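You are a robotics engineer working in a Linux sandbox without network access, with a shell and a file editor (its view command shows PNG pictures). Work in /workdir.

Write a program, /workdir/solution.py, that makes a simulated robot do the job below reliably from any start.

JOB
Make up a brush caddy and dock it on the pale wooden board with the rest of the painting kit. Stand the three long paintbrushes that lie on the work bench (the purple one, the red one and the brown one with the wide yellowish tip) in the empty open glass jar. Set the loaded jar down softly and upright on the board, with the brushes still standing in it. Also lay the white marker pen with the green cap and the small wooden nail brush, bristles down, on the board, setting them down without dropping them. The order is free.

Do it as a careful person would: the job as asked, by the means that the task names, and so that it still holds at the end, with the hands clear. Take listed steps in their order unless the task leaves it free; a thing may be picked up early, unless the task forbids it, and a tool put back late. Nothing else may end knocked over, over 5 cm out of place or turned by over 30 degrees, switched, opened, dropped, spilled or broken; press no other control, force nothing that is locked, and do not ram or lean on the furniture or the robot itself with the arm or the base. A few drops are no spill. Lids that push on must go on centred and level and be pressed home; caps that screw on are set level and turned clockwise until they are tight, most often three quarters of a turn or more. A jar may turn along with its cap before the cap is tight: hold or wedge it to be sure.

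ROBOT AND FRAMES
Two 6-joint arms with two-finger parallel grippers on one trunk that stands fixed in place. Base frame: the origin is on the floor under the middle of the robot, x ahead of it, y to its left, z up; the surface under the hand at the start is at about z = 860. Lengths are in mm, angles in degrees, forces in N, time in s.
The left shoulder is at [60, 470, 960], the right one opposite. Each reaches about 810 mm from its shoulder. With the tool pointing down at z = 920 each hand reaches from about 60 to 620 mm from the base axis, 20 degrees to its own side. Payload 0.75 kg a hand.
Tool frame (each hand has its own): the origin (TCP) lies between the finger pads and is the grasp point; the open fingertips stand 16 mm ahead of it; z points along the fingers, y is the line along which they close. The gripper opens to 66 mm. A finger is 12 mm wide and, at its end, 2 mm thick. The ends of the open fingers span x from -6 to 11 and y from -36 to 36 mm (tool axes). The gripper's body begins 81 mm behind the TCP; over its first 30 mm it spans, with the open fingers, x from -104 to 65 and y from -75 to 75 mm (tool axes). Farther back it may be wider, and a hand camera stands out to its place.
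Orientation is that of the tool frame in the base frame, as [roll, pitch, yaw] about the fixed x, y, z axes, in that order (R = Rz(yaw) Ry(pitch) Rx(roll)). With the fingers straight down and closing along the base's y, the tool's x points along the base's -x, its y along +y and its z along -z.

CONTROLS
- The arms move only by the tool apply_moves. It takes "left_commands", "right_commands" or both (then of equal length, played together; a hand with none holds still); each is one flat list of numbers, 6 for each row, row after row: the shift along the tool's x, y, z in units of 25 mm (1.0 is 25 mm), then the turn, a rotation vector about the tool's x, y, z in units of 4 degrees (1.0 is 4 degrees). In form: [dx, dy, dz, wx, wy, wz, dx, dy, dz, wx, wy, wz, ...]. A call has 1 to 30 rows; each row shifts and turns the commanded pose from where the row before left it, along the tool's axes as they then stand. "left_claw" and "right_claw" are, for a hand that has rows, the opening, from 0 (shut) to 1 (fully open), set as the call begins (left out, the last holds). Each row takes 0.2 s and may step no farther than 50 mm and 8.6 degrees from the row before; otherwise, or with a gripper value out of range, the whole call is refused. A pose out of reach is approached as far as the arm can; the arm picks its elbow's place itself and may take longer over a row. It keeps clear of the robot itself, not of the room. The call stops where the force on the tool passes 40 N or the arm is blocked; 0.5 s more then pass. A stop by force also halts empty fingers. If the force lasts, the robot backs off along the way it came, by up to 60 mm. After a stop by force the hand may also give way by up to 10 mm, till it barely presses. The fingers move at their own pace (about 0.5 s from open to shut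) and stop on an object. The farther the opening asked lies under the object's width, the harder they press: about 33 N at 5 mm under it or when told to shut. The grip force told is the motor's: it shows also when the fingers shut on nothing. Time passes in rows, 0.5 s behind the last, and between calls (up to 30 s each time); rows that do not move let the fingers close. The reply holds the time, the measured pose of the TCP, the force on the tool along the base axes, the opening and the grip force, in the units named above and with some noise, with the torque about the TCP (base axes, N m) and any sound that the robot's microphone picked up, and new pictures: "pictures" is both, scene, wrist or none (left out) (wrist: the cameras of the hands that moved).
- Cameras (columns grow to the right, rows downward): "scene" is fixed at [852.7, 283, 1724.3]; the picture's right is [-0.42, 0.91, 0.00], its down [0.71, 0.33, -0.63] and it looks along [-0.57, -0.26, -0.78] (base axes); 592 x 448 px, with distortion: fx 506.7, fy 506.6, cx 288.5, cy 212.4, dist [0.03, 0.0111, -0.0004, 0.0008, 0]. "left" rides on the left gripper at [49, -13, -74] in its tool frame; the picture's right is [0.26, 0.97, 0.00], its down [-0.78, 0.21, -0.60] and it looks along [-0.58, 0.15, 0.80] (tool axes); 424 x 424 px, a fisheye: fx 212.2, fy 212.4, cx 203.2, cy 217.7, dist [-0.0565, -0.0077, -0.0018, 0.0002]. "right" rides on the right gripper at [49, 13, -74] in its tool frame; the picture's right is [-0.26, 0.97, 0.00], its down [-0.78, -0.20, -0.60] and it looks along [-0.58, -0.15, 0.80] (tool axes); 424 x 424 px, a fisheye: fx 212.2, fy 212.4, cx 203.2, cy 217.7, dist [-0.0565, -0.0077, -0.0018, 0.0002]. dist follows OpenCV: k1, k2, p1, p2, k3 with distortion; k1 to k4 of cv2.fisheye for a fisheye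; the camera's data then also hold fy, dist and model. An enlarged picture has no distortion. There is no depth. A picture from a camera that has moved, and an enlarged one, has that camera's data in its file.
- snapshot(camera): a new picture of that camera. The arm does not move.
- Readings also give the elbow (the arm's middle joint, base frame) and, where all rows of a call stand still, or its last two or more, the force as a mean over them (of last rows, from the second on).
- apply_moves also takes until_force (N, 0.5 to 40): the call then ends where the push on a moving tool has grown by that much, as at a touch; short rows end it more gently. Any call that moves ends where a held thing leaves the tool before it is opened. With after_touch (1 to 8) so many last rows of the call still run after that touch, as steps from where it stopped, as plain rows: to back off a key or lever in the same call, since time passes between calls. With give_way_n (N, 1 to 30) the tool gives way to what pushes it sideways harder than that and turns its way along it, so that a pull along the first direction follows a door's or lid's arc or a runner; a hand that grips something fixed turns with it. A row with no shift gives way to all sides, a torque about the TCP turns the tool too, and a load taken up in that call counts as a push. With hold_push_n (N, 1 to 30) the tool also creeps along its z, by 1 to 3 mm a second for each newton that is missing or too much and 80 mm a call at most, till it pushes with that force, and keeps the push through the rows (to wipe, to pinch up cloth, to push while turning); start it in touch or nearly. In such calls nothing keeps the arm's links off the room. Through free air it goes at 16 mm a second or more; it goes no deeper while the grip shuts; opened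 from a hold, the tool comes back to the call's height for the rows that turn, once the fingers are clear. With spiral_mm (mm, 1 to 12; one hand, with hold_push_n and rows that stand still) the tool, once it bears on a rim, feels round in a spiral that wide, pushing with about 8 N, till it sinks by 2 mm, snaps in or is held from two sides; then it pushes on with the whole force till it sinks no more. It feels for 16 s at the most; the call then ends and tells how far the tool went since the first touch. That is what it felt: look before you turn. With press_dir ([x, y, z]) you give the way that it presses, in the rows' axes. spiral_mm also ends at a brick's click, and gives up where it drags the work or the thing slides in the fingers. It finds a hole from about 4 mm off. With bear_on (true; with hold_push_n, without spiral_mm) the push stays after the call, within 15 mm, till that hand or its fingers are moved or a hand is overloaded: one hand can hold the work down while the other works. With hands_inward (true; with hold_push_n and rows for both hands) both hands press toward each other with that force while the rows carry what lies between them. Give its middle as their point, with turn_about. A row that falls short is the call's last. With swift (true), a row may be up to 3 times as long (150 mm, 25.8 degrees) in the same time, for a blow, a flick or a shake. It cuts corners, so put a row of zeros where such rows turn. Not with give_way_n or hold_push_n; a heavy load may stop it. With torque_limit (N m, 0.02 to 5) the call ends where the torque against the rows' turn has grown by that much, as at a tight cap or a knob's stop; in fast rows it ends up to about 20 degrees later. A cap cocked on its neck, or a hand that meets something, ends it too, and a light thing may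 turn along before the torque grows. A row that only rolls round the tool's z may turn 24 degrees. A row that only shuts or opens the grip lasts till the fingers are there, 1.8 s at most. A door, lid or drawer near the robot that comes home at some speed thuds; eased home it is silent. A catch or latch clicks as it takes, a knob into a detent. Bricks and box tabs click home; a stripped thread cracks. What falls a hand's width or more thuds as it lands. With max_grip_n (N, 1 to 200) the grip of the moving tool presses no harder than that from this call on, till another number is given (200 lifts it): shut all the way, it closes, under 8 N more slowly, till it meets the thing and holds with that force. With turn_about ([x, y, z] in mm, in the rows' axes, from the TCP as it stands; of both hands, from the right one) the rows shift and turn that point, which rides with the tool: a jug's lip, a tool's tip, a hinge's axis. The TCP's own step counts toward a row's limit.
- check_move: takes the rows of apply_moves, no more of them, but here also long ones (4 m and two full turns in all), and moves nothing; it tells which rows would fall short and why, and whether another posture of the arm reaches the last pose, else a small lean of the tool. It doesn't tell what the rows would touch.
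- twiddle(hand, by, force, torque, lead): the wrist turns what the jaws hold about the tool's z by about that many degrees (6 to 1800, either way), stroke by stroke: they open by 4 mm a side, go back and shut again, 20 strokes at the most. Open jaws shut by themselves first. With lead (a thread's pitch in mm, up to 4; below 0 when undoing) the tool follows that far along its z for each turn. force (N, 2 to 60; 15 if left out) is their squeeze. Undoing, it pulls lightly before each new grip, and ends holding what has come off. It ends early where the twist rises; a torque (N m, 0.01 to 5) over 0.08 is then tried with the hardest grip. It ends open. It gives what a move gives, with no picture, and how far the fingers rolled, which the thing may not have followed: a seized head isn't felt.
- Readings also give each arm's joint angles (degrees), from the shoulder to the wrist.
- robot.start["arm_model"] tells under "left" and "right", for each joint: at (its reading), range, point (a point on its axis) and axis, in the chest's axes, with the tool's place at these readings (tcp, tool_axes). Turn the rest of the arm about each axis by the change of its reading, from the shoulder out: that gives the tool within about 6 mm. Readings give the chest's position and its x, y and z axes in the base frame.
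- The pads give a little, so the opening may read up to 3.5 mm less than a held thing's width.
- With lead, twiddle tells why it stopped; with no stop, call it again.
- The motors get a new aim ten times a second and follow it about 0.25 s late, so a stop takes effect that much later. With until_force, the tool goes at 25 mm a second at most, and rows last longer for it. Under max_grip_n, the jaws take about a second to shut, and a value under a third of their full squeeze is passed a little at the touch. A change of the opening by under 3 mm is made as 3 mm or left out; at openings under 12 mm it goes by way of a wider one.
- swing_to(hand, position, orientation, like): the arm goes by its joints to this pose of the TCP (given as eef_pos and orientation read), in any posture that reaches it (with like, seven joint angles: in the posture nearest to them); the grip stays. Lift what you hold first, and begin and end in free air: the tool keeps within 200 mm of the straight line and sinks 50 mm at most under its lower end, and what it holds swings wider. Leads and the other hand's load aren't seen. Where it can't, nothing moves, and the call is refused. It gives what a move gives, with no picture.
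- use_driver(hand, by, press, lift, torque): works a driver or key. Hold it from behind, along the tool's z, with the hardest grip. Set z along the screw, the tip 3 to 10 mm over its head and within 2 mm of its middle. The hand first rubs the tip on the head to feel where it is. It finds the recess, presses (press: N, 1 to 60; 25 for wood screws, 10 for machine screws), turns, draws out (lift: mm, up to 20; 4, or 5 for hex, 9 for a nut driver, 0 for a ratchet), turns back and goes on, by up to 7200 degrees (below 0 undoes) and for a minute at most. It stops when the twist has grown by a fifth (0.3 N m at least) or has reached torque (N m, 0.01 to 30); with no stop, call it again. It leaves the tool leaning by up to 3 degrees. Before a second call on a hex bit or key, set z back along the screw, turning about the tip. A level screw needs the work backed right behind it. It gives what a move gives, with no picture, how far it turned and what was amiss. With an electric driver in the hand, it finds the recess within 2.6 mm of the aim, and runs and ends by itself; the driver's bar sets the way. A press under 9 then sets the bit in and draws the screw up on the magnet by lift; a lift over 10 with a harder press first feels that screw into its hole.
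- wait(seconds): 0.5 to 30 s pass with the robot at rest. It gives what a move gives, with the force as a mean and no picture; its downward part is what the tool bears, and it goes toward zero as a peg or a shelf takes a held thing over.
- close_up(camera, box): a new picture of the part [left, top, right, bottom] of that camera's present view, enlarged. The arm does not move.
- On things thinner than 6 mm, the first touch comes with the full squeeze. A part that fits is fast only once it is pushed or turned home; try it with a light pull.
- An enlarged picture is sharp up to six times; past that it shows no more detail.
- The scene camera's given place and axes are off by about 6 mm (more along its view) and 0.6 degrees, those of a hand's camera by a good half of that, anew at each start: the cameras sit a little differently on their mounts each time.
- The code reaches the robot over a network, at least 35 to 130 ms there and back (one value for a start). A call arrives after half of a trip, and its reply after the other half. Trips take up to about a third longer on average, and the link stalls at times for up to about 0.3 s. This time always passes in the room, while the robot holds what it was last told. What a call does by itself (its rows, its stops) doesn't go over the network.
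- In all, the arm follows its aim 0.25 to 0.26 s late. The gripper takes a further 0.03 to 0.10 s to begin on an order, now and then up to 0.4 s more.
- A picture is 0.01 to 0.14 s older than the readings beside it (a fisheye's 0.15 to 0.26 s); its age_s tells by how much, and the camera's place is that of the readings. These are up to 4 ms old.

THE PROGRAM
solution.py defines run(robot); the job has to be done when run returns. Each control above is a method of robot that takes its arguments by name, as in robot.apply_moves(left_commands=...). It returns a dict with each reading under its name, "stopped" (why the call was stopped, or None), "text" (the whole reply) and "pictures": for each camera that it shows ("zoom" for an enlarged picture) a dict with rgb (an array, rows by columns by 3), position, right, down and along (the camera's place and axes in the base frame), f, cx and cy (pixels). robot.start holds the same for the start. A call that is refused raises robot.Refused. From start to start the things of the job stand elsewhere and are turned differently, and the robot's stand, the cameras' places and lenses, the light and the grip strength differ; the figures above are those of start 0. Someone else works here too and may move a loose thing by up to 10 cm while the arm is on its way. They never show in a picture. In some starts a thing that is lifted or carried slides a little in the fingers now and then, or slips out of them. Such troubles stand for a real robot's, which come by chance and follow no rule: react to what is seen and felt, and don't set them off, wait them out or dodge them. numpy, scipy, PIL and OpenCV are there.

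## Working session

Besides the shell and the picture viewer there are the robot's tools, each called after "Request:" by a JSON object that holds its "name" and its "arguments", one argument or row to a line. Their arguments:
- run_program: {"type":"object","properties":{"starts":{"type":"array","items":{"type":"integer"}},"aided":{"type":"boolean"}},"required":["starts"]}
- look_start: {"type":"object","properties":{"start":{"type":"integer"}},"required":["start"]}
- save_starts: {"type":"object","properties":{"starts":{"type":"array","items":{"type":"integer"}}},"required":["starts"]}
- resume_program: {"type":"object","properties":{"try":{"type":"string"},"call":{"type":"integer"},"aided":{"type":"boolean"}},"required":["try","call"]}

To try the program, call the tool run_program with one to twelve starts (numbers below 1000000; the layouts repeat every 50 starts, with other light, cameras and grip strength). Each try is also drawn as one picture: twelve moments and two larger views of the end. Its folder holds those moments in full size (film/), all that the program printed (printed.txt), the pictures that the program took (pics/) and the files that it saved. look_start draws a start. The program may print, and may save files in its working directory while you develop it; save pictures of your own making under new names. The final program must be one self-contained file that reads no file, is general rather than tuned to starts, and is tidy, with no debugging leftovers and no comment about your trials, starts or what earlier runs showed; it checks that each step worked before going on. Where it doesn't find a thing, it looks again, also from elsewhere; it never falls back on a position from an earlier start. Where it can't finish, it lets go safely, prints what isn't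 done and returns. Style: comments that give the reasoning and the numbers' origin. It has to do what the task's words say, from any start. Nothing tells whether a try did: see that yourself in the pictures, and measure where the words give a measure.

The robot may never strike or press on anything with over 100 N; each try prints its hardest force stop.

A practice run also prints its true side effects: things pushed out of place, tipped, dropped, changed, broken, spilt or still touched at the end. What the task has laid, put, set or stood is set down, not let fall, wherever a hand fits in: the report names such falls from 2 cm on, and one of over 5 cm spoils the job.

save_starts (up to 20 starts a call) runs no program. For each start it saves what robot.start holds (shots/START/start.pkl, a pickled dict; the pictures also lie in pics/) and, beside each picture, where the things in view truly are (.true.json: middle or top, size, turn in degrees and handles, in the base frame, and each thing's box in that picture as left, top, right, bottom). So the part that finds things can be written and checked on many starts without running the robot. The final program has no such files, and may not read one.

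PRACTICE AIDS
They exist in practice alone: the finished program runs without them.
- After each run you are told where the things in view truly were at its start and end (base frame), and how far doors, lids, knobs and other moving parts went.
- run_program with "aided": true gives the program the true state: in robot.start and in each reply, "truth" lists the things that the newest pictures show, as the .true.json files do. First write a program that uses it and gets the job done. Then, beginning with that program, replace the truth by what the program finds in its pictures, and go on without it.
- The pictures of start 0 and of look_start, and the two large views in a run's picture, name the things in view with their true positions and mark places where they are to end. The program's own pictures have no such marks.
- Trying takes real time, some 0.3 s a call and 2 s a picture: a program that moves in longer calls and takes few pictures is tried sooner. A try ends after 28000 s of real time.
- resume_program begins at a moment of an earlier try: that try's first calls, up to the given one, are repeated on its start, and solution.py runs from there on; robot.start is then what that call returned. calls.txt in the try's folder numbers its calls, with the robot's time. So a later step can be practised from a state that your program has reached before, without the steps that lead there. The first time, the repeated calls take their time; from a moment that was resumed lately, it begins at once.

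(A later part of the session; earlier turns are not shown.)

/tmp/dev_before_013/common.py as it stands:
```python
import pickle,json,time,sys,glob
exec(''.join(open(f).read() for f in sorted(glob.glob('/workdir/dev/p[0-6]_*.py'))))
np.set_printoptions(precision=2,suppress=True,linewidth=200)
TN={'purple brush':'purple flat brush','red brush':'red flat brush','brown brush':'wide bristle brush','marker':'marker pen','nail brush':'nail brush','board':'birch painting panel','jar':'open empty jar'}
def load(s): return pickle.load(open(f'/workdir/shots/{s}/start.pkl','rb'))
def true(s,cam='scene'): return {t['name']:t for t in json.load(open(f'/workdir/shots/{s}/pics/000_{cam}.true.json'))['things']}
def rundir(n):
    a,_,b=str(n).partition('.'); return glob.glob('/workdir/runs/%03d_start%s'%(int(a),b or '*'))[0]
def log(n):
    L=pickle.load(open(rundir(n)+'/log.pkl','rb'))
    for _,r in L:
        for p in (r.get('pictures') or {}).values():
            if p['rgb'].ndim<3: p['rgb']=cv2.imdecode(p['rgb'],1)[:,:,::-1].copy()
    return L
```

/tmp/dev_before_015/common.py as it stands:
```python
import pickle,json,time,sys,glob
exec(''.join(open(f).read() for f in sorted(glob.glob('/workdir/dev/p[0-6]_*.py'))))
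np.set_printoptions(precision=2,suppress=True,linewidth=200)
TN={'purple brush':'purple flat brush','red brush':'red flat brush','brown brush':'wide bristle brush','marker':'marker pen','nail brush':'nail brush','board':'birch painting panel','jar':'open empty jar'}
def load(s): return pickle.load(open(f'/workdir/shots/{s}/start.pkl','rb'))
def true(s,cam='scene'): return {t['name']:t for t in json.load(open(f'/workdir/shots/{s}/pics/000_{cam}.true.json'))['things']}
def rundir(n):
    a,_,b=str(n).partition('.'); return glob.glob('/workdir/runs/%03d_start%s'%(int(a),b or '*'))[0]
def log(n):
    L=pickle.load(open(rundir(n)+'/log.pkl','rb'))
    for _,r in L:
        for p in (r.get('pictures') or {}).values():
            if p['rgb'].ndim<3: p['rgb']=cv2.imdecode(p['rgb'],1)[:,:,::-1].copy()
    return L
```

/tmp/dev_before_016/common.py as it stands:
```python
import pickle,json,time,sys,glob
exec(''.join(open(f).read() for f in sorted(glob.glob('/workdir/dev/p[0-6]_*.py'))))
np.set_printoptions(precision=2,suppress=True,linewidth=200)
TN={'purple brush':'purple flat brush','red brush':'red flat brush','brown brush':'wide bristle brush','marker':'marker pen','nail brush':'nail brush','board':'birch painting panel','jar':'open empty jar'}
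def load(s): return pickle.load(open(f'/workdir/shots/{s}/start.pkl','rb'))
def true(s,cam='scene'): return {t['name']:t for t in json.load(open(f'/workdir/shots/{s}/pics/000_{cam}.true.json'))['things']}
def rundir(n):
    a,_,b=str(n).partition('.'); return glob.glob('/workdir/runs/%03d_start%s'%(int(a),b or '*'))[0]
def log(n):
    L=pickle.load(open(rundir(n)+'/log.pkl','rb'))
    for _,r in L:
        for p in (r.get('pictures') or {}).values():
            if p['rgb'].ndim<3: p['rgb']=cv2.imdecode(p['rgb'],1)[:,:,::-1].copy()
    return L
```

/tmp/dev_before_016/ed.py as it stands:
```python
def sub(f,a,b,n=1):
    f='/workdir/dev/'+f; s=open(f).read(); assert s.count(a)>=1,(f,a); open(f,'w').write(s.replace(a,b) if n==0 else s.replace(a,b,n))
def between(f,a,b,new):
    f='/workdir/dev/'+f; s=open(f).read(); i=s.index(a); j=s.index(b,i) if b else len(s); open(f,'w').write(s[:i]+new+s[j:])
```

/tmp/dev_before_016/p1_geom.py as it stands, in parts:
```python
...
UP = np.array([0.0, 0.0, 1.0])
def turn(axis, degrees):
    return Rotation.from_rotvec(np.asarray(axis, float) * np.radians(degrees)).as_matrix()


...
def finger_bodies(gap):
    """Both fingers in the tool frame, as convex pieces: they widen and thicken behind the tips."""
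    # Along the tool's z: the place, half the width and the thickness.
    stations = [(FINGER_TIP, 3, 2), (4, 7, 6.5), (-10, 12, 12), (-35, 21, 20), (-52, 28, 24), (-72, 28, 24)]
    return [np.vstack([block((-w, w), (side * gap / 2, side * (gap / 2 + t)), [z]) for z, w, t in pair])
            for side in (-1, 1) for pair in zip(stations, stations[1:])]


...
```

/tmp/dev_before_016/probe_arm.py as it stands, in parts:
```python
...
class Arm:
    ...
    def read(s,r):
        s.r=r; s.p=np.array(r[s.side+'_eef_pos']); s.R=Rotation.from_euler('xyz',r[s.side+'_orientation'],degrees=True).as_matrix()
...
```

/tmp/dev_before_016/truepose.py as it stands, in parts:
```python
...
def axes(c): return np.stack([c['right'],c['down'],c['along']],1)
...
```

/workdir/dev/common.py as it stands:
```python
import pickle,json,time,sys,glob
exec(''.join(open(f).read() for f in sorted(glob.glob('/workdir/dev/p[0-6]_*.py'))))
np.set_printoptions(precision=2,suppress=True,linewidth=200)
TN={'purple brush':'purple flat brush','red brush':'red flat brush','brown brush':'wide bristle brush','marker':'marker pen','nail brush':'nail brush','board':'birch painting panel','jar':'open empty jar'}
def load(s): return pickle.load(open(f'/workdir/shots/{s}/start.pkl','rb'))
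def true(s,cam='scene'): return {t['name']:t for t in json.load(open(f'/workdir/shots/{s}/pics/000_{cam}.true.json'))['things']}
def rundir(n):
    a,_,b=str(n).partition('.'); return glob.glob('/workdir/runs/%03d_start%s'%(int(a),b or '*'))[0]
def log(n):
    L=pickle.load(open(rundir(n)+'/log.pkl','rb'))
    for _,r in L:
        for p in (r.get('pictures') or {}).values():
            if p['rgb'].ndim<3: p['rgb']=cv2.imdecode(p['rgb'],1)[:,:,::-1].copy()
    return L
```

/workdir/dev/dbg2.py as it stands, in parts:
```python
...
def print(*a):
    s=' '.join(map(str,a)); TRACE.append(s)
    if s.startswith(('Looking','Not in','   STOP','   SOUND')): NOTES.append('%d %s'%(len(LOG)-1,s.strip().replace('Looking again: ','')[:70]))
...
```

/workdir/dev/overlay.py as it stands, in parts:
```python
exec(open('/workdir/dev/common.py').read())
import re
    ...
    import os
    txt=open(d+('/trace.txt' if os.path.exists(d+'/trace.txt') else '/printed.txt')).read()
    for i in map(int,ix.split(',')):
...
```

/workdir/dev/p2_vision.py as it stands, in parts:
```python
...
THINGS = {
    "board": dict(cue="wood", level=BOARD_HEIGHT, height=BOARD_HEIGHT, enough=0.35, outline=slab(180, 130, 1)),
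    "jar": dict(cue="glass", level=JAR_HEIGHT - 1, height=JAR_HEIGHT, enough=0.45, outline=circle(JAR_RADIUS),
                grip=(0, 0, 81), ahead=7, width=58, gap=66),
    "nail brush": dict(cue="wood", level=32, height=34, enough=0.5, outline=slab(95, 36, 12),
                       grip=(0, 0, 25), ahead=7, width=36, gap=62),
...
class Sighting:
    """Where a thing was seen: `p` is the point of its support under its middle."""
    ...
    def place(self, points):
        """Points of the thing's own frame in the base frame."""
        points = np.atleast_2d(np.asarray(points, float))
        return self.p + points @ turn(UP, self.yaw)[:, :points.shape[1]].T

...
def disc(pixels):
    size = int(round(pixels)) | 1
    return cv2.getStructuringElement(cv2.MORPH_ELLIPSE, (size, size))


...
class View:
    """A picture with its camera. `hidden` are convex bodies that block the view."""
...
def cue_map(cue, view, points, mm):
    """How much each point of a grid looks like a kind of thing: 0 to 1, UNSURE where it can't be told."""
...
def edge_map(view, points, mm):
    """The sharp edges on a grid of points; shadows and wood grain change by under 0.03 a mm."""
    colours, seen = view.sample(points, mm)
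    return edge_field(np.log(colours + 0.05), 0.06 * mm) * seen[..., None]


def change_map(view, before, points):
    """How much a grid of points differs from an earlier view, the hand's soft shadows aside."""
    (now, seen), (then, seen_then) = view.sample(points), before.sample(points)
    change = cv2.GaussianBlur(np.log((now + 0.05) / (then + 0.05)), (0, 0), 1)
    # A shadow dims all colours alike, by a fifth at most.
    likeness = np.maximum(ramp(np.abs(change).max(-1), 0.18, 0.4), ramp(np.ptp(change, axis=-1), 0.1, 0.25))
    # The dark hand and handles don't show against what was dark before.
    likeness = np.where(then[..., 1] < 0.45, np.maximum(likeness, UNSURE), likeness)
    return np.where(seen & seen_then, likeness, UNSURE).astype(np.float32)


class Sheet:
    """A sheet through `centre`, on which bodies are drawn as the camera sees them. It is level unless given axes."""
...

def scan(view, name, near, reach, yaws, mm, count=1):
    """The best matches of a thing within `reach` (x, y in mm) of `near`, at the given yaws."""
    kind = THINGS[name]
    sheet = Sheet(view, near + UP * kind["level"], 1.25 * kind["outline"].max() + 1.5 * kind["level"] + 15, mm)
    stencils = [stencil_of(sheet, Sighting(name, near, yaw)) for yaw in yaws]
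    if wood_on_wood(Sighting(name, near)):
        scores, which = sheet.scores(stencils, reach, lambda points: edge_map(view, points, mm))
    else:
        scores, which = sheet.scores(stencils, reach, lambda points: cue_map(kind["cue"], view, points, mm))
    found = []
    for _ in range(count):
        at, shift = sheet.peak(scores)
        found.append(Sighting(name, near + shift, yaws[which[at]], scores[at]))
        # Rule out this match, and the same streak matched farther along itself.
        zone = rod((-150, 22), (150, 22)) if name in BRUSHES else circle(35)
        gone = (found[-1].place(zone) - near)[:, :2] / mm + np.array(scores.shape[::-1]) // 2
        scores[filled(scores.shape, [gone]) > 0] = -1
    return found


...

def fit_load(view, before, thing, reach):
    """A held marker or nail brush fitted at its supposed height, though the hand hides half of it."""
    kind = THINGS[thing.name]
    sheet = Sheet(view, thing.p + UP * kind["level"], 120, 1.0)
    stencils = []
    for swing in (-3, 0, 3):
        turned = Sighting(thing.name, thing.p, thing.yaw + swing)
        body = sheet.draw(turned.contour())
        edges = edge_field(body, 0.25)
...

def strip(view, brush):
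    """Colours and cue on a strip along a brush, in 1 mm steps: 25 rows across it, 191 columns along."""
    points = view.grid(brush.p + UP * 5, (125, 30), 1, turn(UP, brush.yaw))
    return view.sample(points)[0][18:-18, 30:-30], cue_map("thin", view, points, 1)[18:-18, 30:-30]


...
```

View /workdir/view/a.png

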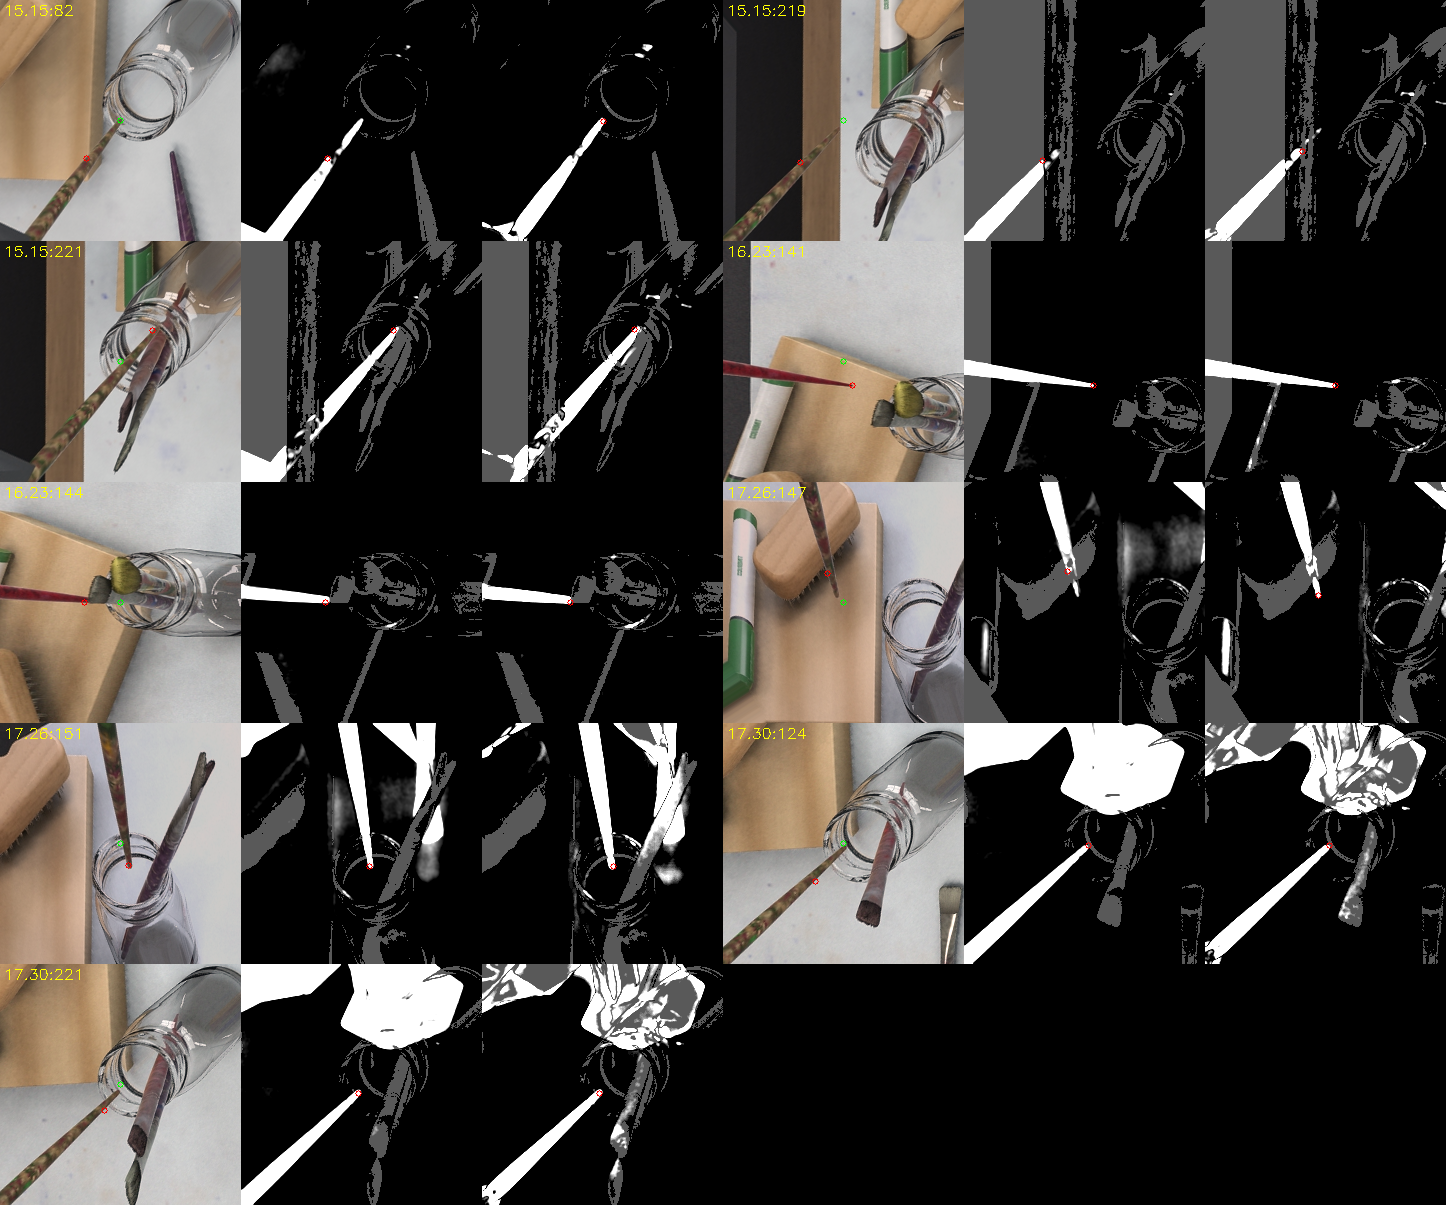

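```bash
cd /workdir && cat > /tmp/y7.py <<'E'
exec(open('/workdir/dev/common.py').read())
import re
R=[]
for d in sorted(sum((glob.glob('/workdir/runs/%s_start*'%a) for a in sys.argv[1:]),[])):
    last={}; k=0
    for line in open(d+'/trace.txt'):
        if re.match(r'\d+ pick ',line): k=0
        m=re.match(r' +(\d+) (inspect|scan) -> <([a-z ]+) \[(.*?)\] y(\S+) s(\S+)',line)
        if not m: continue
        n=m.group(3); p=np.array(m.group(4).split(),float); s=float(m.group(6))
        if m.group(2)=='scan':
            o=(p-last[n])@turn(UP,float(m.group(5))); R.append((k,n,o[0],o[1],s,d[15:].replace('_start','.')+':'+m.group(1))); k+=1
        if m.group(2)=='scan' or s>0.5: last[n]=p
for k in (0,1):
    for j,l in((2,'along'),(3,'across')):
        print(k,l,[ '%s %s %.0f s%.2f'%(r[5],r[1][:3],r[j],r[4]) for r in sorted([r for r in R if r[0]==k],key=lambda r:-abs(r[j]))[:11]])
for n in('marker','nail brush','red brush','purple brush','brown brush'): print(n,sorted(r[4] for r in R if r[1]==n)[:9])
E
python3 /tmp/y7.py 015 016 017
```

```text
0 along ['17.31:122 red 29 s0.06', '17.25:19 mar -26 s0.20', '17.29:67 pur -25 s0.77', '15.13:19 mar -25 s0.60', '17.24:45 nai -25 s0.49', '16.21:89 pur 25 s0.74', '15.17:160 bro -25 s0.73', '15.14:61 nai -24 s0.47', '17.30:19 mar -23 s0.61', '17.29:127 red -23 s0.89', '17.26:19 mar 21 s0.09']
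0 across ['17.26:19 mar 28 s0.09', '16.22:41 nai 23 s0.63', '17.27:42 nai -22 s0.43', '16.23:19 mar 21 s0.59', '15.6:40 nai -17 s0.92', '17.31:122 red -17 s0.06', '15.14:61 nai -16 s0.47', '16.21:121 red 16 s0.76', '17.24:45 nai -15 s0.49', '16.23:63 bro -15 s0.88', '15.1:63 bro 14 s0.73']
1 along ['17.27:43 nai 26 s0.92', '17.24:48 nai -25 s0.48', '15.17:161 bro -25 s0.70', '17.30:47 nai -25 s0.02', '16.21:90 pur 25 s0.67', '16.16:95 pur 24 s0.09', '15.14:62 nai -16 s0.49', '16.22:44 nai -14 s0.28', '15.1:92 pur 10 s0.75', '15.1:120 red 8 s0.73', '17.25:94 pur 8 s0.61']
1 across ['15.14:62 nai 30 s0.49', '16.16:95 pur -22 s0.09', '16.22:44 nai 22 s0.28', '17.24:48 nai -9 s0.48', '16.21:90 pur 8 s0.67', '16.23:93 pur -4 s0.80', '15.1:43 nai -4 s0.89', '17.30:54 nai 4 s0.93', '16.23:44 nai 4 s0.95', '16.23:64 bro 4 s0.86', '15.17:161 bro -4 s0.70']
marker [0.09, 0.2, 0.46, 0.47, 0.48, 0.49, 0.5, 0.51, 0.54]
nail brush [0.02, 0.28, 0.43, 0.47, 0.48, 0.49, 0.49, 0.52, 0.54]
red brush [0.06, 0.67, 0.68, 0.7, 0.73, 0.76, 0.76, 0.77, 0.77]
purple brush [0.09, 0.6, 0.61, 0.63, 0.65, 0.65, 0.67, 0.72, 0.72]
brown brush [0.65, 0.7, 0.7, 0.71, 0.72, 0.72, 0.73, 0.73, 0.73]
```

```bash
cd /workdir && cat > /tmp/e4.py <<'E'
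exec(open('/workdir/dev/ed.py').read())
between('p2_vision.py','def fit_load','def strip(','')
sub('p2_vision.py','''def scan(view, name, near, reach, yaws, mm, count=1):
    """The best matches of a thing within `reach` (x, y in mm) of `near`, at the given yaws."""
    kind = THINGS[name]
    sheet = Sheet(view, near + UP * kind["level"], 1.25 * kind["outline"].max() + 1.5 * kind["level"] + 15, mm)
''','''def scan(view, name, near, reach, yaws, mm, count=1, axes=np.eye(3)):
    """The best matches of a thing within `reach` (mm along the two level axes) of `near`, at the given yaws."""
    kind = THINGS[name]
    sheet = Sheet(view, near + UP * kind["level"], 1.25 * kind["outline"].max() + 1.5 * kind["level"] + 15, mm, axes)
''')
sub('p2_vision.py','lambda points: edge_map(view, points, mm))\n    else:','lambda points: wood_edges(view, points, mm))\n    else:')
sub('p2_vision.py','gone = (found[-1].place(zone) - near)[:, :2] / mm','gone = (found[-1].place(zone) - near) @ axes[:, :2] / mm')
sub('p2_vision.py','''def change_map(''','''def wood_edges(view, points, mm):
    """The sharp edges that have wood on one side at least."""
    wood = (cue_map("wood", view, points, mm) > 0.3).astype(np.uint8)
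    return edge_map(view, points, mm) * cv2.dilate(wood, disc(5 / mm))[..., None]


def change_map(''')
E
python3 /tmp/e4.py; cat > /tmp/y8.py <<'E'
exec(open('/workdir/dev/common.py').read())
import re
R=[]
for d in sorted(sum((glob.glob('/workdir/runs/%s_start*'%a) for a in sys.argv[1:]),[])):
    last={}; k=0; run='%d.%s'%(int(d[14:17]),d.split('start')[1]); L=log(run)
    for line in open(d+'/trace.txt'):
        m=re.match(r'\d+ pick +<(\w+)',line)
        if m: k=0; side=m.group(1)
        m=re.match(r' +(\d+) (inspect|scan) -> <([a-z ]+) \[(.*?)\] y(\S+) s(\S+)',line)
        if not m: continue
        n=m.group(3); f=Sighting(n,np.array(m.group(4).split(),float),float(m.group(5)),float(m.group(6))); i=int(m.group(1))
        if m.group(2)=='scan':
            r=L[i][1]; p=np.array(r[side+'_eef_pos']); Rm=Rotation.from_euler('xyz',r[side+'_orientation'],degrees=True).as_matrix()
            v=View(r['pictures'][side],[p+b@Rm.T for b in finger_bodies(r[side+'_finger_gap'])]); t=last[n]
            if k==0: first=t
            g=scan(v,n,t.p,(60,25),t.yaw+np.arange(-8,9),1,axes=turn(UP,t.yaw))[0]
            if np.linalg.norm(g.p-f.p)>6 or abs(g.score-f.score)>0.06 or np.linalg.norm(g.p-first.p)>27: print(run,i,k,n,'was',((f.p-t.p)@turn(UP,t.yaw))[:2].round(),f.score,'now',((g.p-t.p)@turn(UP,t.yaw))[:2].round(),'%.2f'%g.score,'total %.0f'%np.linalg.norm(g.p-first.p))
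            k+=1
        if m.group(2)=='scan' or f.score>0.5: last[n]=f
E
python3 /tmp/y8.py 015 016 017
```

```text
15.1 120 1 red brush was [ 8. -1.] 0.73 now [-10.  -1.] 0.74 total 6
15.14 61 0 nail brush was [-24. -16.] 0.47 now [-27.  19.] 0.55 total 33
15.14 62 1 nail brush was [-13.  31.] 0.49 now [-16.  -4.] 0.44 total 45
15.17 160 0 brown brush was [-25.  -6.] 0.73 now [-41.  -6.] 0.86 total 41
15.17 161 1 brown brush was [-25.  -4.] 0.7 now [-41.  -4.] 0.79 total 66
16.16 95 1 purple brush was [ 23. -23.] 0.09 now [ 60. -25.] 0.13 total 84
16.21 89 0 purple brush was [25.  2.] 0.74 now [37.  1.] 0.75 total 37
16.21 90 1 purple brush was [25.  8.] 0.67 now [40.  9.] 0.73 total 66
16.22 41 0 nail brush was [-17.  22.] 0.63 now [-17.  25.] 0.85 total 30
16.22 44 1 nail brush was [-11.  23.] 0.28 now [-13.  25.] 0.31 total 56
17.24 45 0 nail brush was [-25. -15.] 0.49 now [-53. -15.] 0.91 total 55
17.24 48 1 nail brush was [-25.  -9.] 0.48 now [-53.  -9.] 0.78 total 82
17.25 19 0 marker was [-26.   6.] 0.2 now [-49.   6.] 0.66 total 49
17.25 94 1 purple brush was [ 8. -2.] 0.61 now [-3. -2.] 0.62 total 6
17.26 19 0 marker was [25. 25.] 0.09 now [33. 25.] 0.11 total 41
17.27 42 0 nail brush was [ 12. -24.] 0.43 now [ 40. -25.] 0.56 total 47
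17.27 43 1 nail brush was [26. -3.] 0.92 now [28. -3.] 0.96 total 50
17.29 67 0 purple brush was [-25.   5.] 0.77 now [-29.   4.] 0.79 total 29
17.29 68 1 purple brush was [-3. -1.] 0.73 now [-3. -1.] 0.75 total 28
17.30 47 1 nail brush was [-25.   2.] 0.02 now [-30.  -6.] 0.02 total 33
17.31 122 0 red brush was [ 27. -20.] 0.06 now [ 60. -25.] 0.12 total 65
```

```bash
cd /workdir && wc -l dev/p*.py && cat dev/p6_job.py
```

```text
    9 dev/p0_head.py
  104 dev/p1_geom.py
  470 dev/p2_vision.py
  149 dev/p3_arm.py
  152 dev/p4_scene.py
  243 dev/p5_plan.py
  369 dev/p6_job.py
   34 dev/probe_arm.py
   24 dev/probe_head.py
   72 dev/probe_phys.py
   33 dev/probe_push.py
 1659 total
# ----------------------------------------------------------------------- job

DOWN = tool_axes(180, 0)
SIGN = {"left": 1, "right": -1}
TRIES = 6       # for each thing
ROUNDS = 6 * TRIES + 1
TOO_TIGHT = 80  # a plan of this cost has the hand about a centimetre inside something


class JarMoved(Exception):
    """The jar is no longer where the brush was being aimed."""


class Job:
    def __init__(self, robot):
        self.arms = {side: Arm(robot, side) for side in SHOULDER}
        self.scene = Scene(robot, self.arms)
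        self.planner = Planner(self.scene)
        self.placed = set()             # set down on the board by the hand, and not touched since
        self.tries = Counter()          # how often each thing has been searched for or reached for
        self.origin = None              # where the held thing was seen before it was picked up
        self.offset = np.zeros(3)       # where the arm found it, less that

    def travel(self, arm, p, R, step=35, **options):
        """Go to a pose by a clear route; the options apply to the last leg."""
        for at, axes in self.planner.route(arm, p, R)[:-1]:
            if np.linalg.norm(at - p) > 5 and (np.linalg.norm(at - arm.p) > 5 or axes is R):
                arm.go(at, axes, step, within=8 if arm.held else None)
        arm.go(p, R, step, **options)

    def park(self):
        """Both hands high and to the sides, where they hide nothing from the fixed camera."""
        for side, arm in self.arms.items():
            p = np.array([240.0, 450.0 * SIGN[side], 1100.0])
            if np.linalg.norm(arm.p - p) > 25:
                self.travel(arm, p, DOWN, step=45)

    def calibrate(self):
        """Aim the fixed camera by the fingers; as given, it is off by up to 25 mm at the bench."""
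        scene, swings = self.scene, []
        for side, arm in self.arms.items():
            p, R = np.array([450.0, 140.0 * SIGN[side], 1030.0]), tool_axes(180 - 20 * SIGN[side], -45)
            self.park()
            before = scene.close_up(p, 105)
            self.travel(arm, p, R, step=45, gap=FULL_GAP)
            shift, score = fit_fingers(scene.close_up(p, 105), before, arm.p, arm.R, arm.gap, 35)
            if score > 0.5:
                ray = arm.p - before.position
                swings.append(np.cross(unit(ray + shift), unit(ray)))
        if swings:
            scene.aim = Rotation.from_rotvec(np.mean(swings, axis=0)).as_matrix()

    def search(self, name):
        """Look for a thing from above with the hand cameras."""
        for y, side in product((360.0, 120.0), SHOULDER):
            arm = self.arms[side]
            self.travel(arm, np.array([340.0, y * SIGN[side], 1090.0]), DOWN, gap=FULL_GAP, look="wrist")
            best = candidates(self.scene.apart_from(arm.view(), name), name)[0]
            self.park()
            if self.scene.confirm([best]):
                return
            if best.score > THINGS[name]["enough"] + 0.15 and name not in ("board", "jar"):
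                self.scene.seen[name] = best        # the hand camera will check it again before the grip
                return

    def lift(self, arm, grasp, height):
        """Shut the fingers on a thing and raise it."""
        name = grasp.name
        arm.grip(0)
        if not -7 < arm.gap - THINGS[name]["width"] < 6:    # the pads give by up to 3.5 mm
            gap = arm.gap
            arm.grip(THINGS[name]["gap"])
            arm.go(arm.p - arm.R[:, 2] * 50, step=10)
            raise Trouble("the fingers did not get the %s (opening %.0f mm)" % (name, gap))
        arm.held, self.origin = grasp, self.scene.seen.pop(name)
        self.offset = arm.p - grasp.at(self.origin)[0]
        self.scene.standing.pop(name, None)
        self.placed.discard(name)
        arm.go(arm.p + UP * height, step=8, within=4)
        if not arm.holds():
            raise Trouble("the %s has left the fingers" % name)

    def pick(self, arm, grasp):
        """Pick up a thing that lies flat, homing in on it with the hand camera."""
        name, kind, thing = grasp.name, THINGS[grasp.name], self.scene.seen[grasp.name]
        self.travel(arm, *grasp.at(thing, HOVER), gap=kind["gap"], look="wrist")
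        # The arm errs by up to 25 mm. Faint outlines have false matches, which a true one farther off must outdo.
        for reach, next_height in zip((60, 10) if wood_on_wood(thing) else (25, 25), (22, None)):
            fit = scan(arm.view(), name, thing.p, reach, thing.yaw + np.arange(-8, 9), 1)[0]
            if fit.score < kind["enough"] - 0.1:
                raise Trouble("the %s is not where it was" % name)
            thing = fit
            if next_height:
                arm.go(*grasp.at(thing, next_height), step=15, within=3, look="wrist")
        arm.go(*grasp.at(thing, 10), step=8)
        if name == "nail brush":        # held by its wood alone, so that the fingers will stay above the marker
            arm.go(*grasp.at(thing), step=5, within=2.5)
        else:                           # the fingertips have to get down to the bench
            lowest = grasp.at(thing, -15)[0][2]
            arm.touch_down(lowest)
            if grasp.roll:              # the lower finger of a rolled hand rises as they close
                arm.grip(kind["width"] + 9)
                arm.touch_down(lowest)
        self.lift(arm, grasp, 30)

    def pick_jar(self, arm, grasp):
        """Take the jar by its neck, which the fingers clear by 4 mm a side.

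        The fixed camera shows how far the fingers are off across its line of sight, the hand camera along it."""
        scene, jar = self.scene, self.scene.seen["jar"]
        before = scene.jar_close_up(jar)
        self.travel(arm, *self.planner.before_jar(grasp, jar), gap=FULL_GAP, within=3, look="wrist")
        view = scene.jar_close_up(jar)
        shift, score = fit_fingers(view, before, arm.p, arm.R, arm.gap, 26)
        rough, reach = (Sighting("jar", jar.p - shift), 6) if score > 0.5 else (jar, 22)
        found = fit_jar(arm.view(), rough, unit(arm.p - view.position), reach)
        if found.score < 0.27 or not self.jar_in_place(view):
            raise Trouble("the jar is not where it was")
        p, R = grasp.at(found)
        arm.go(p + 40 * heading(grasp.azimuth), R, step=10, within=2)
        arm.go(p, R, step=6, within=2.5)
        self.lift(arm, grasp, 18)

    def set_down(self, arm, grasp, spot, offset):
        """Lower the held thing till it bears, open just enough to free it, and draw back."""
        name = grasp.name
        p, R = grasp.at(spot)
        p = p + offset
        arm.go(p + UP * 20, R, step=6, within=2.5)
        arm.go(p + UP * 14, R, step=3)
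        if not arm.touch_down(p[2] - 35) or not arm.holds():
            raise Trouble("the %s did not come to rest" % name)
        arm.grip(min(THINGS[name]["width"] + 12, FULL_GAP))
        arm.held = None
        self.scene.seen[name] = spot
        self.scene.standing.pop(name, None)
        if name == "jar":
            self.scene.standing = {brush: azimuth + spot.yaw for brush, azimuth in self.scene.standing.items()}
            spot.yaw = 0.0
        arm.go(arm.p - R[:, 2] * 60, R, step=10)

    def over_origin(self, arm):
        """Bring the held thing back to just above where it came from."""
        p, R = arm.held.at(self.origin, 25)
        self.travel(arm, p + self.offset, R, step=12 if arm.held.name == "jar" else 25)

    def put_back(self):
        """Empty the hands after a step that went wrong."""
        for arm in self.arms.values():
            if arm.holds():
                self.over_origin(arm)
                self.set_down(arm, arm.held, self.origin, self.offset)
            elif arm.held:
                arm.grip(THINGS[arm.held.name]["gap"])
                arm.held = None

    def laid(self):
        return [name for name in LAYOUT if name in self.placed and self.scene.on_board(name, overhang=8)]

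    def load_error(self, arm, grasp, spot, offset):
        """How far the thing that is held over a spot appears from where it should be: up to 20 mm."""
        p, R = grasp.at(spot)
        believed = Sighting(grasp.name, arm.p - offset + arm.R @ R.T @ (spot.p - p), spot.yaw)
        if grasp.name == "jar":
            fit = fit_rim(self.scene.jar_close_up(believed), believed, 16)
        else:
            fit = fit_load(self.scene.close_up(believed.p + UP * 15, 95), self.scene.overview, believed, 24)
        return (fit.p - believed.p) * (fit.score > 0.3)

    def bring_to_board(self, arm, grasp, spots):
        """Set the held thing down on the board, which is checked once more from just above it."""
        name, scene = grasp.name, self.scene
        # The arm errs in height as it did at the pick; sideways only if the hand goes neither far nor round.
        offset = self.offset * (1 if name == "jar" else UP)
        for _ in range(3):
            cost, way = self.planner.setting(grasp, self.planner.roomiest(name, spots)[1])
            if cost == np.inf:
                break
            hold, spot = way
            p, R = hold.at(spot, 25)
            self.travel(arm, p + offset, R, step=12 if name == "jar" else 20, within=4)
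            if not scene.board_moved():
                self.set_down(arm, hold, spot, offset - self.load_error(arm, hold, spot, offset))
                self.placed.add(name)
                return
            self.over_origin(arm)
            scene.survey()
            if "board" not in scene.seen:
                break
            spots = self.planner.layout()
        raise Trouble("the %s cannot be brought to the board" % name)

    def gauge(self, arm, grasp, azimuth):
        """How much higher the held brush's tip is than the readings put it, felt by standing it on the bench.

        That may be 20 mm either way, and one camera can't tell it from an error to the side."""
        spot = self.planner.gauging_spot(grasp, azimuth)
        if spot is None:
            return 0.0
        p, R = grasp.upright(spot, azimuth, WAY_IN[0][2])
        self.travel(arm, p + UP * 45, R, step=30, within=6)
        arm.go(p + UP * 25, R, step=8)
        touched = arm.touch_down(p[2] - 28)
        error = p[2] - arm.p[2]
        arm.go(p + UP * 60, R, step=20)
        if not touched or not arm.holds() or error < -30:
            raise Trouble("the %s has slipped in the fingers" % grasp.name)
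        return error

    def sight_tip(self, arm, pose, tip, azimuth, before):
        """How far the held brush's tip appears from `tip`, where the pose should put it, and the score."""
        view = self.scene.jar_close_up(self.scene.seen["jar"])
        if not self.jar_in_place(view):
            raise JarMoved
        p, R = pose
        believed = arm.p + arm.R @ R.T @ (tip - p)
        return fit_tip(view, before, believed, turn(heading(azimuth + 90), WAY_IN[0][2]) @ UP, 35)

    def tip_error(self, arm, grasp, azimuth, error, before):
        """Hold the brush on end beside the jar's mouth and see how far its tip is off to the side, and how surely."""
        jar, lean = self.scene.seen["jar"], WAY_IN[0][2]
        axis = turn(heading(azimuth + 90), lean) @ UP

        def darkness(tip):      # the dark handle shows best against a pale background
            axes = np.column_stack([axis, unit(np.cross(axis, before.position - tip))])
            colours, seen = before.sample(View.grid(tip + 25 * axis, (55, 14), 2, axes))
            return np.mean((colours[..., 1] < 0.6) | ~seen)

        tips = [jar.p + UP * (JAR_HEIGHT + 25) + 45 * heading(azimuth + swing) for swing in range(120, 241, 30)]
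        tips = [tip for tip in tips if reachable(arm.side, *grasp.upright(tip - error, azimuth, lean)) is not None]
        for tip in sorted(tips, key=darkness)[:3]:
            pose = grasp.upright(tip - error, azimuth, lean)
            self.travel(arm, *pose, step=30, within=4)
            shift, score = self.sight_tip(arm, pose, tip, azimuth, before)
            if score > 0.6:
                return shift, score
        raise Trouble("the tip of the %s does not show" % grasp.name)

    def jar_in_place(self, view):
        return fit_rim(self.scene.unblocked(view), self.scene.seen["jar"], 6).score > THINGS["jar"]["enough"] - 0.1

    def stand_in_jar(self, arm, grasp):
        """Stand the held brush in the jar, handle first."""
        name, scene = grasp.name, self.scene
        for _ in range(3):
            cost, azimuth = self.planner.standing(grasp)
            if cost == np.inf:
                break
            try:
                poses = self.aim_at_jar(arm, grasp, azimuth)
            except JarMoved:
                self.over_origin(arm)
                scene.survey()
                if "jar" in scene.seen:
                    continue
                break
            scene.standing[name] = azimuth  # from here on, even a slip would leave it in the jar
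            self.placed.discard("jar")      # the jar is to be set down with all three in it
            self.lower_into_jar(arm, poses)
            return
        raise Trouble("the %s cannot be brought to the jar" % name)

    def aim_at_jar(self, arm, grasp, azimuth):
        """Bring the held brush's tip over the jar's mouth; gives the poses that lead in from there."""
        scene, jar = self.scene, self.scene.seen["jar"]
        before = scene.unblocked(scene.jar_close_up(jar))
        error = UP * self.gauge(arm, grasp, azimuth)
        shift, surety = self.tip_error(arm, grasp, azimuth, error, before)
        # Each brush goes in beside those before it, not onto them.
        foot = jar.p + heading(azimuth + 90) * SIGN[arm.side] * 8 * min(len(scene.standing), 1)
        tips = [(foot + UP * height - heading(azimuth) * near, lean) for height, near, lean in WAY_IN]
        for _ in range(3):
            error = error + shift
            poses = [grasp.upright(tip - error, azimuth, lean) for tip, lean in tips]
            arm.go(*poses[0], step=15, within=3)
            shift, score = self.sight_tip(arm, poses[0], tips[0][0], azimuth, before)
            # Against another brush the tip may not show; a clear sighting just before has to do then.
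            if score > 0.6 and np.linalg.norm(shift) < 5 or score <= 0.6 and surety > 0.85:
                return poses
            if score <= 0.6:
                break
            surety = score
        raise Trouble("the tip of the %s does not stay over the jar" % grasp.name)

    def lower_into_jar(self, arm, poses):
        """Lower the brush till its tip is about 5 mm above the jar's floor, let go and draw back."""
        try:
            arm.go(*poses[1], step=10)
            arm.go(*poses[2], step=8)
            if arm.p[2] > poses[2][0][2] + 12:
                raise Trouble("the %s does not go into the jar" % arm.held.name)
        except Trouble:
            if arm.holds():
                for pose in poses[1::-1]:
                    arm.go(*pose, step=10)
                raise
        arm.grip(24)
        arm.held = None
        arm.go(arm.p - arm.R[:, 2] * 70, step=15)

    def move(self, grasp, spots):
        """Pick a thing up and bring it to its place."""
        arm = self.arms[grasp.side]
        if grasp.name == "jar":
            self.pick_jar(arm, grasp)
        else:
            self.pick(arm, grasp)
        if grasp.name in BRUSHES:
            self.stand_in_jar(arm, grasp)
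        else:
            self.bring_to_board(arm, grasp, spots)

    def undone(self):
        done = self.laid() + [name for name in self.scene.standing if name not in self.scene.seen]
        return [name for name in ("marker", "nail brush", *BRUSHES, "jar") if name not in done]

    def step(self):
        """Look at the bench and move the thing that is easiest now; False if there is none left to try.

        The board's things come first, while the hand has room there, and the jar comes last."""
        scene, planner = self.scene, self.planner
        self.put_back()
        self.park()
        scene.survey()
        for name in dict.fromkeys(["board", "jar", *self.undone()]):
            if name not in scene.seen and self.tries[name] < TRIES:
                self.tries[name] += 2
                self.search(name)
        spots = {}
        if "board" in scene.seen:
            spots = planner.layout()
            self.placed.discard(planner.in_the_way([name for name in self.laid() if self.tries[name] < 3], spots))
        plans = {name: planner.best_grasp(name, spots.get(name)) for name in self.undone()
                 if self.tries[name] < TRIES and name in scene.seen and ("jar" in scene.seen if name in BRUSHES else spots)}
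        plans = {name: plan for name, plan in plans.items() if plan[0] < TOO_TIGHT}
        jar_plan = plans.pop("jar", (np.inf, None))
        order = {"marker": 0, "nail brush": 10}
        _, name = cheapest((plans[name][0] + order.get(name, 20) + 8 * self.tries[name], name) for name in plans)
        cost, grasp = plans.get(name, (np.inf, None))
        # A jar that stands out of a hand's reach, or in its way, is brought to the board first.
        if cost > 7 and jar_plan[0] < np.inf and (
                cost == np.inf or not scene.on_board("jar") and planner.cost_after_docking(name, spots) < cost - 6):
            cost, grasp = jar_plan
        if cost == np.inf:
            return False
        self.tries[grasp.name] += 1
        self.move(grasp, spots)
        return True


def run(robot):
    job = Job(robot)

    def attempt(action):
        """What the action returns, or True if it went wrong, so that the work goes on."""
        try:
            return action()
        except (Trouble, robot.Refused) as trouble:
            print("Looking again:", trouble)
            return True

    attempt(job.calibrate)
    for _ in range(ROUNDS):
        if not attempt(job.step):
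            break
    attempt(job.put_back)
    attempt(job.park)
    undone = job.undone()
    print("Not in place: " + ", ".join(undone) if undone else "The caddy and the kit are on the board.")
```

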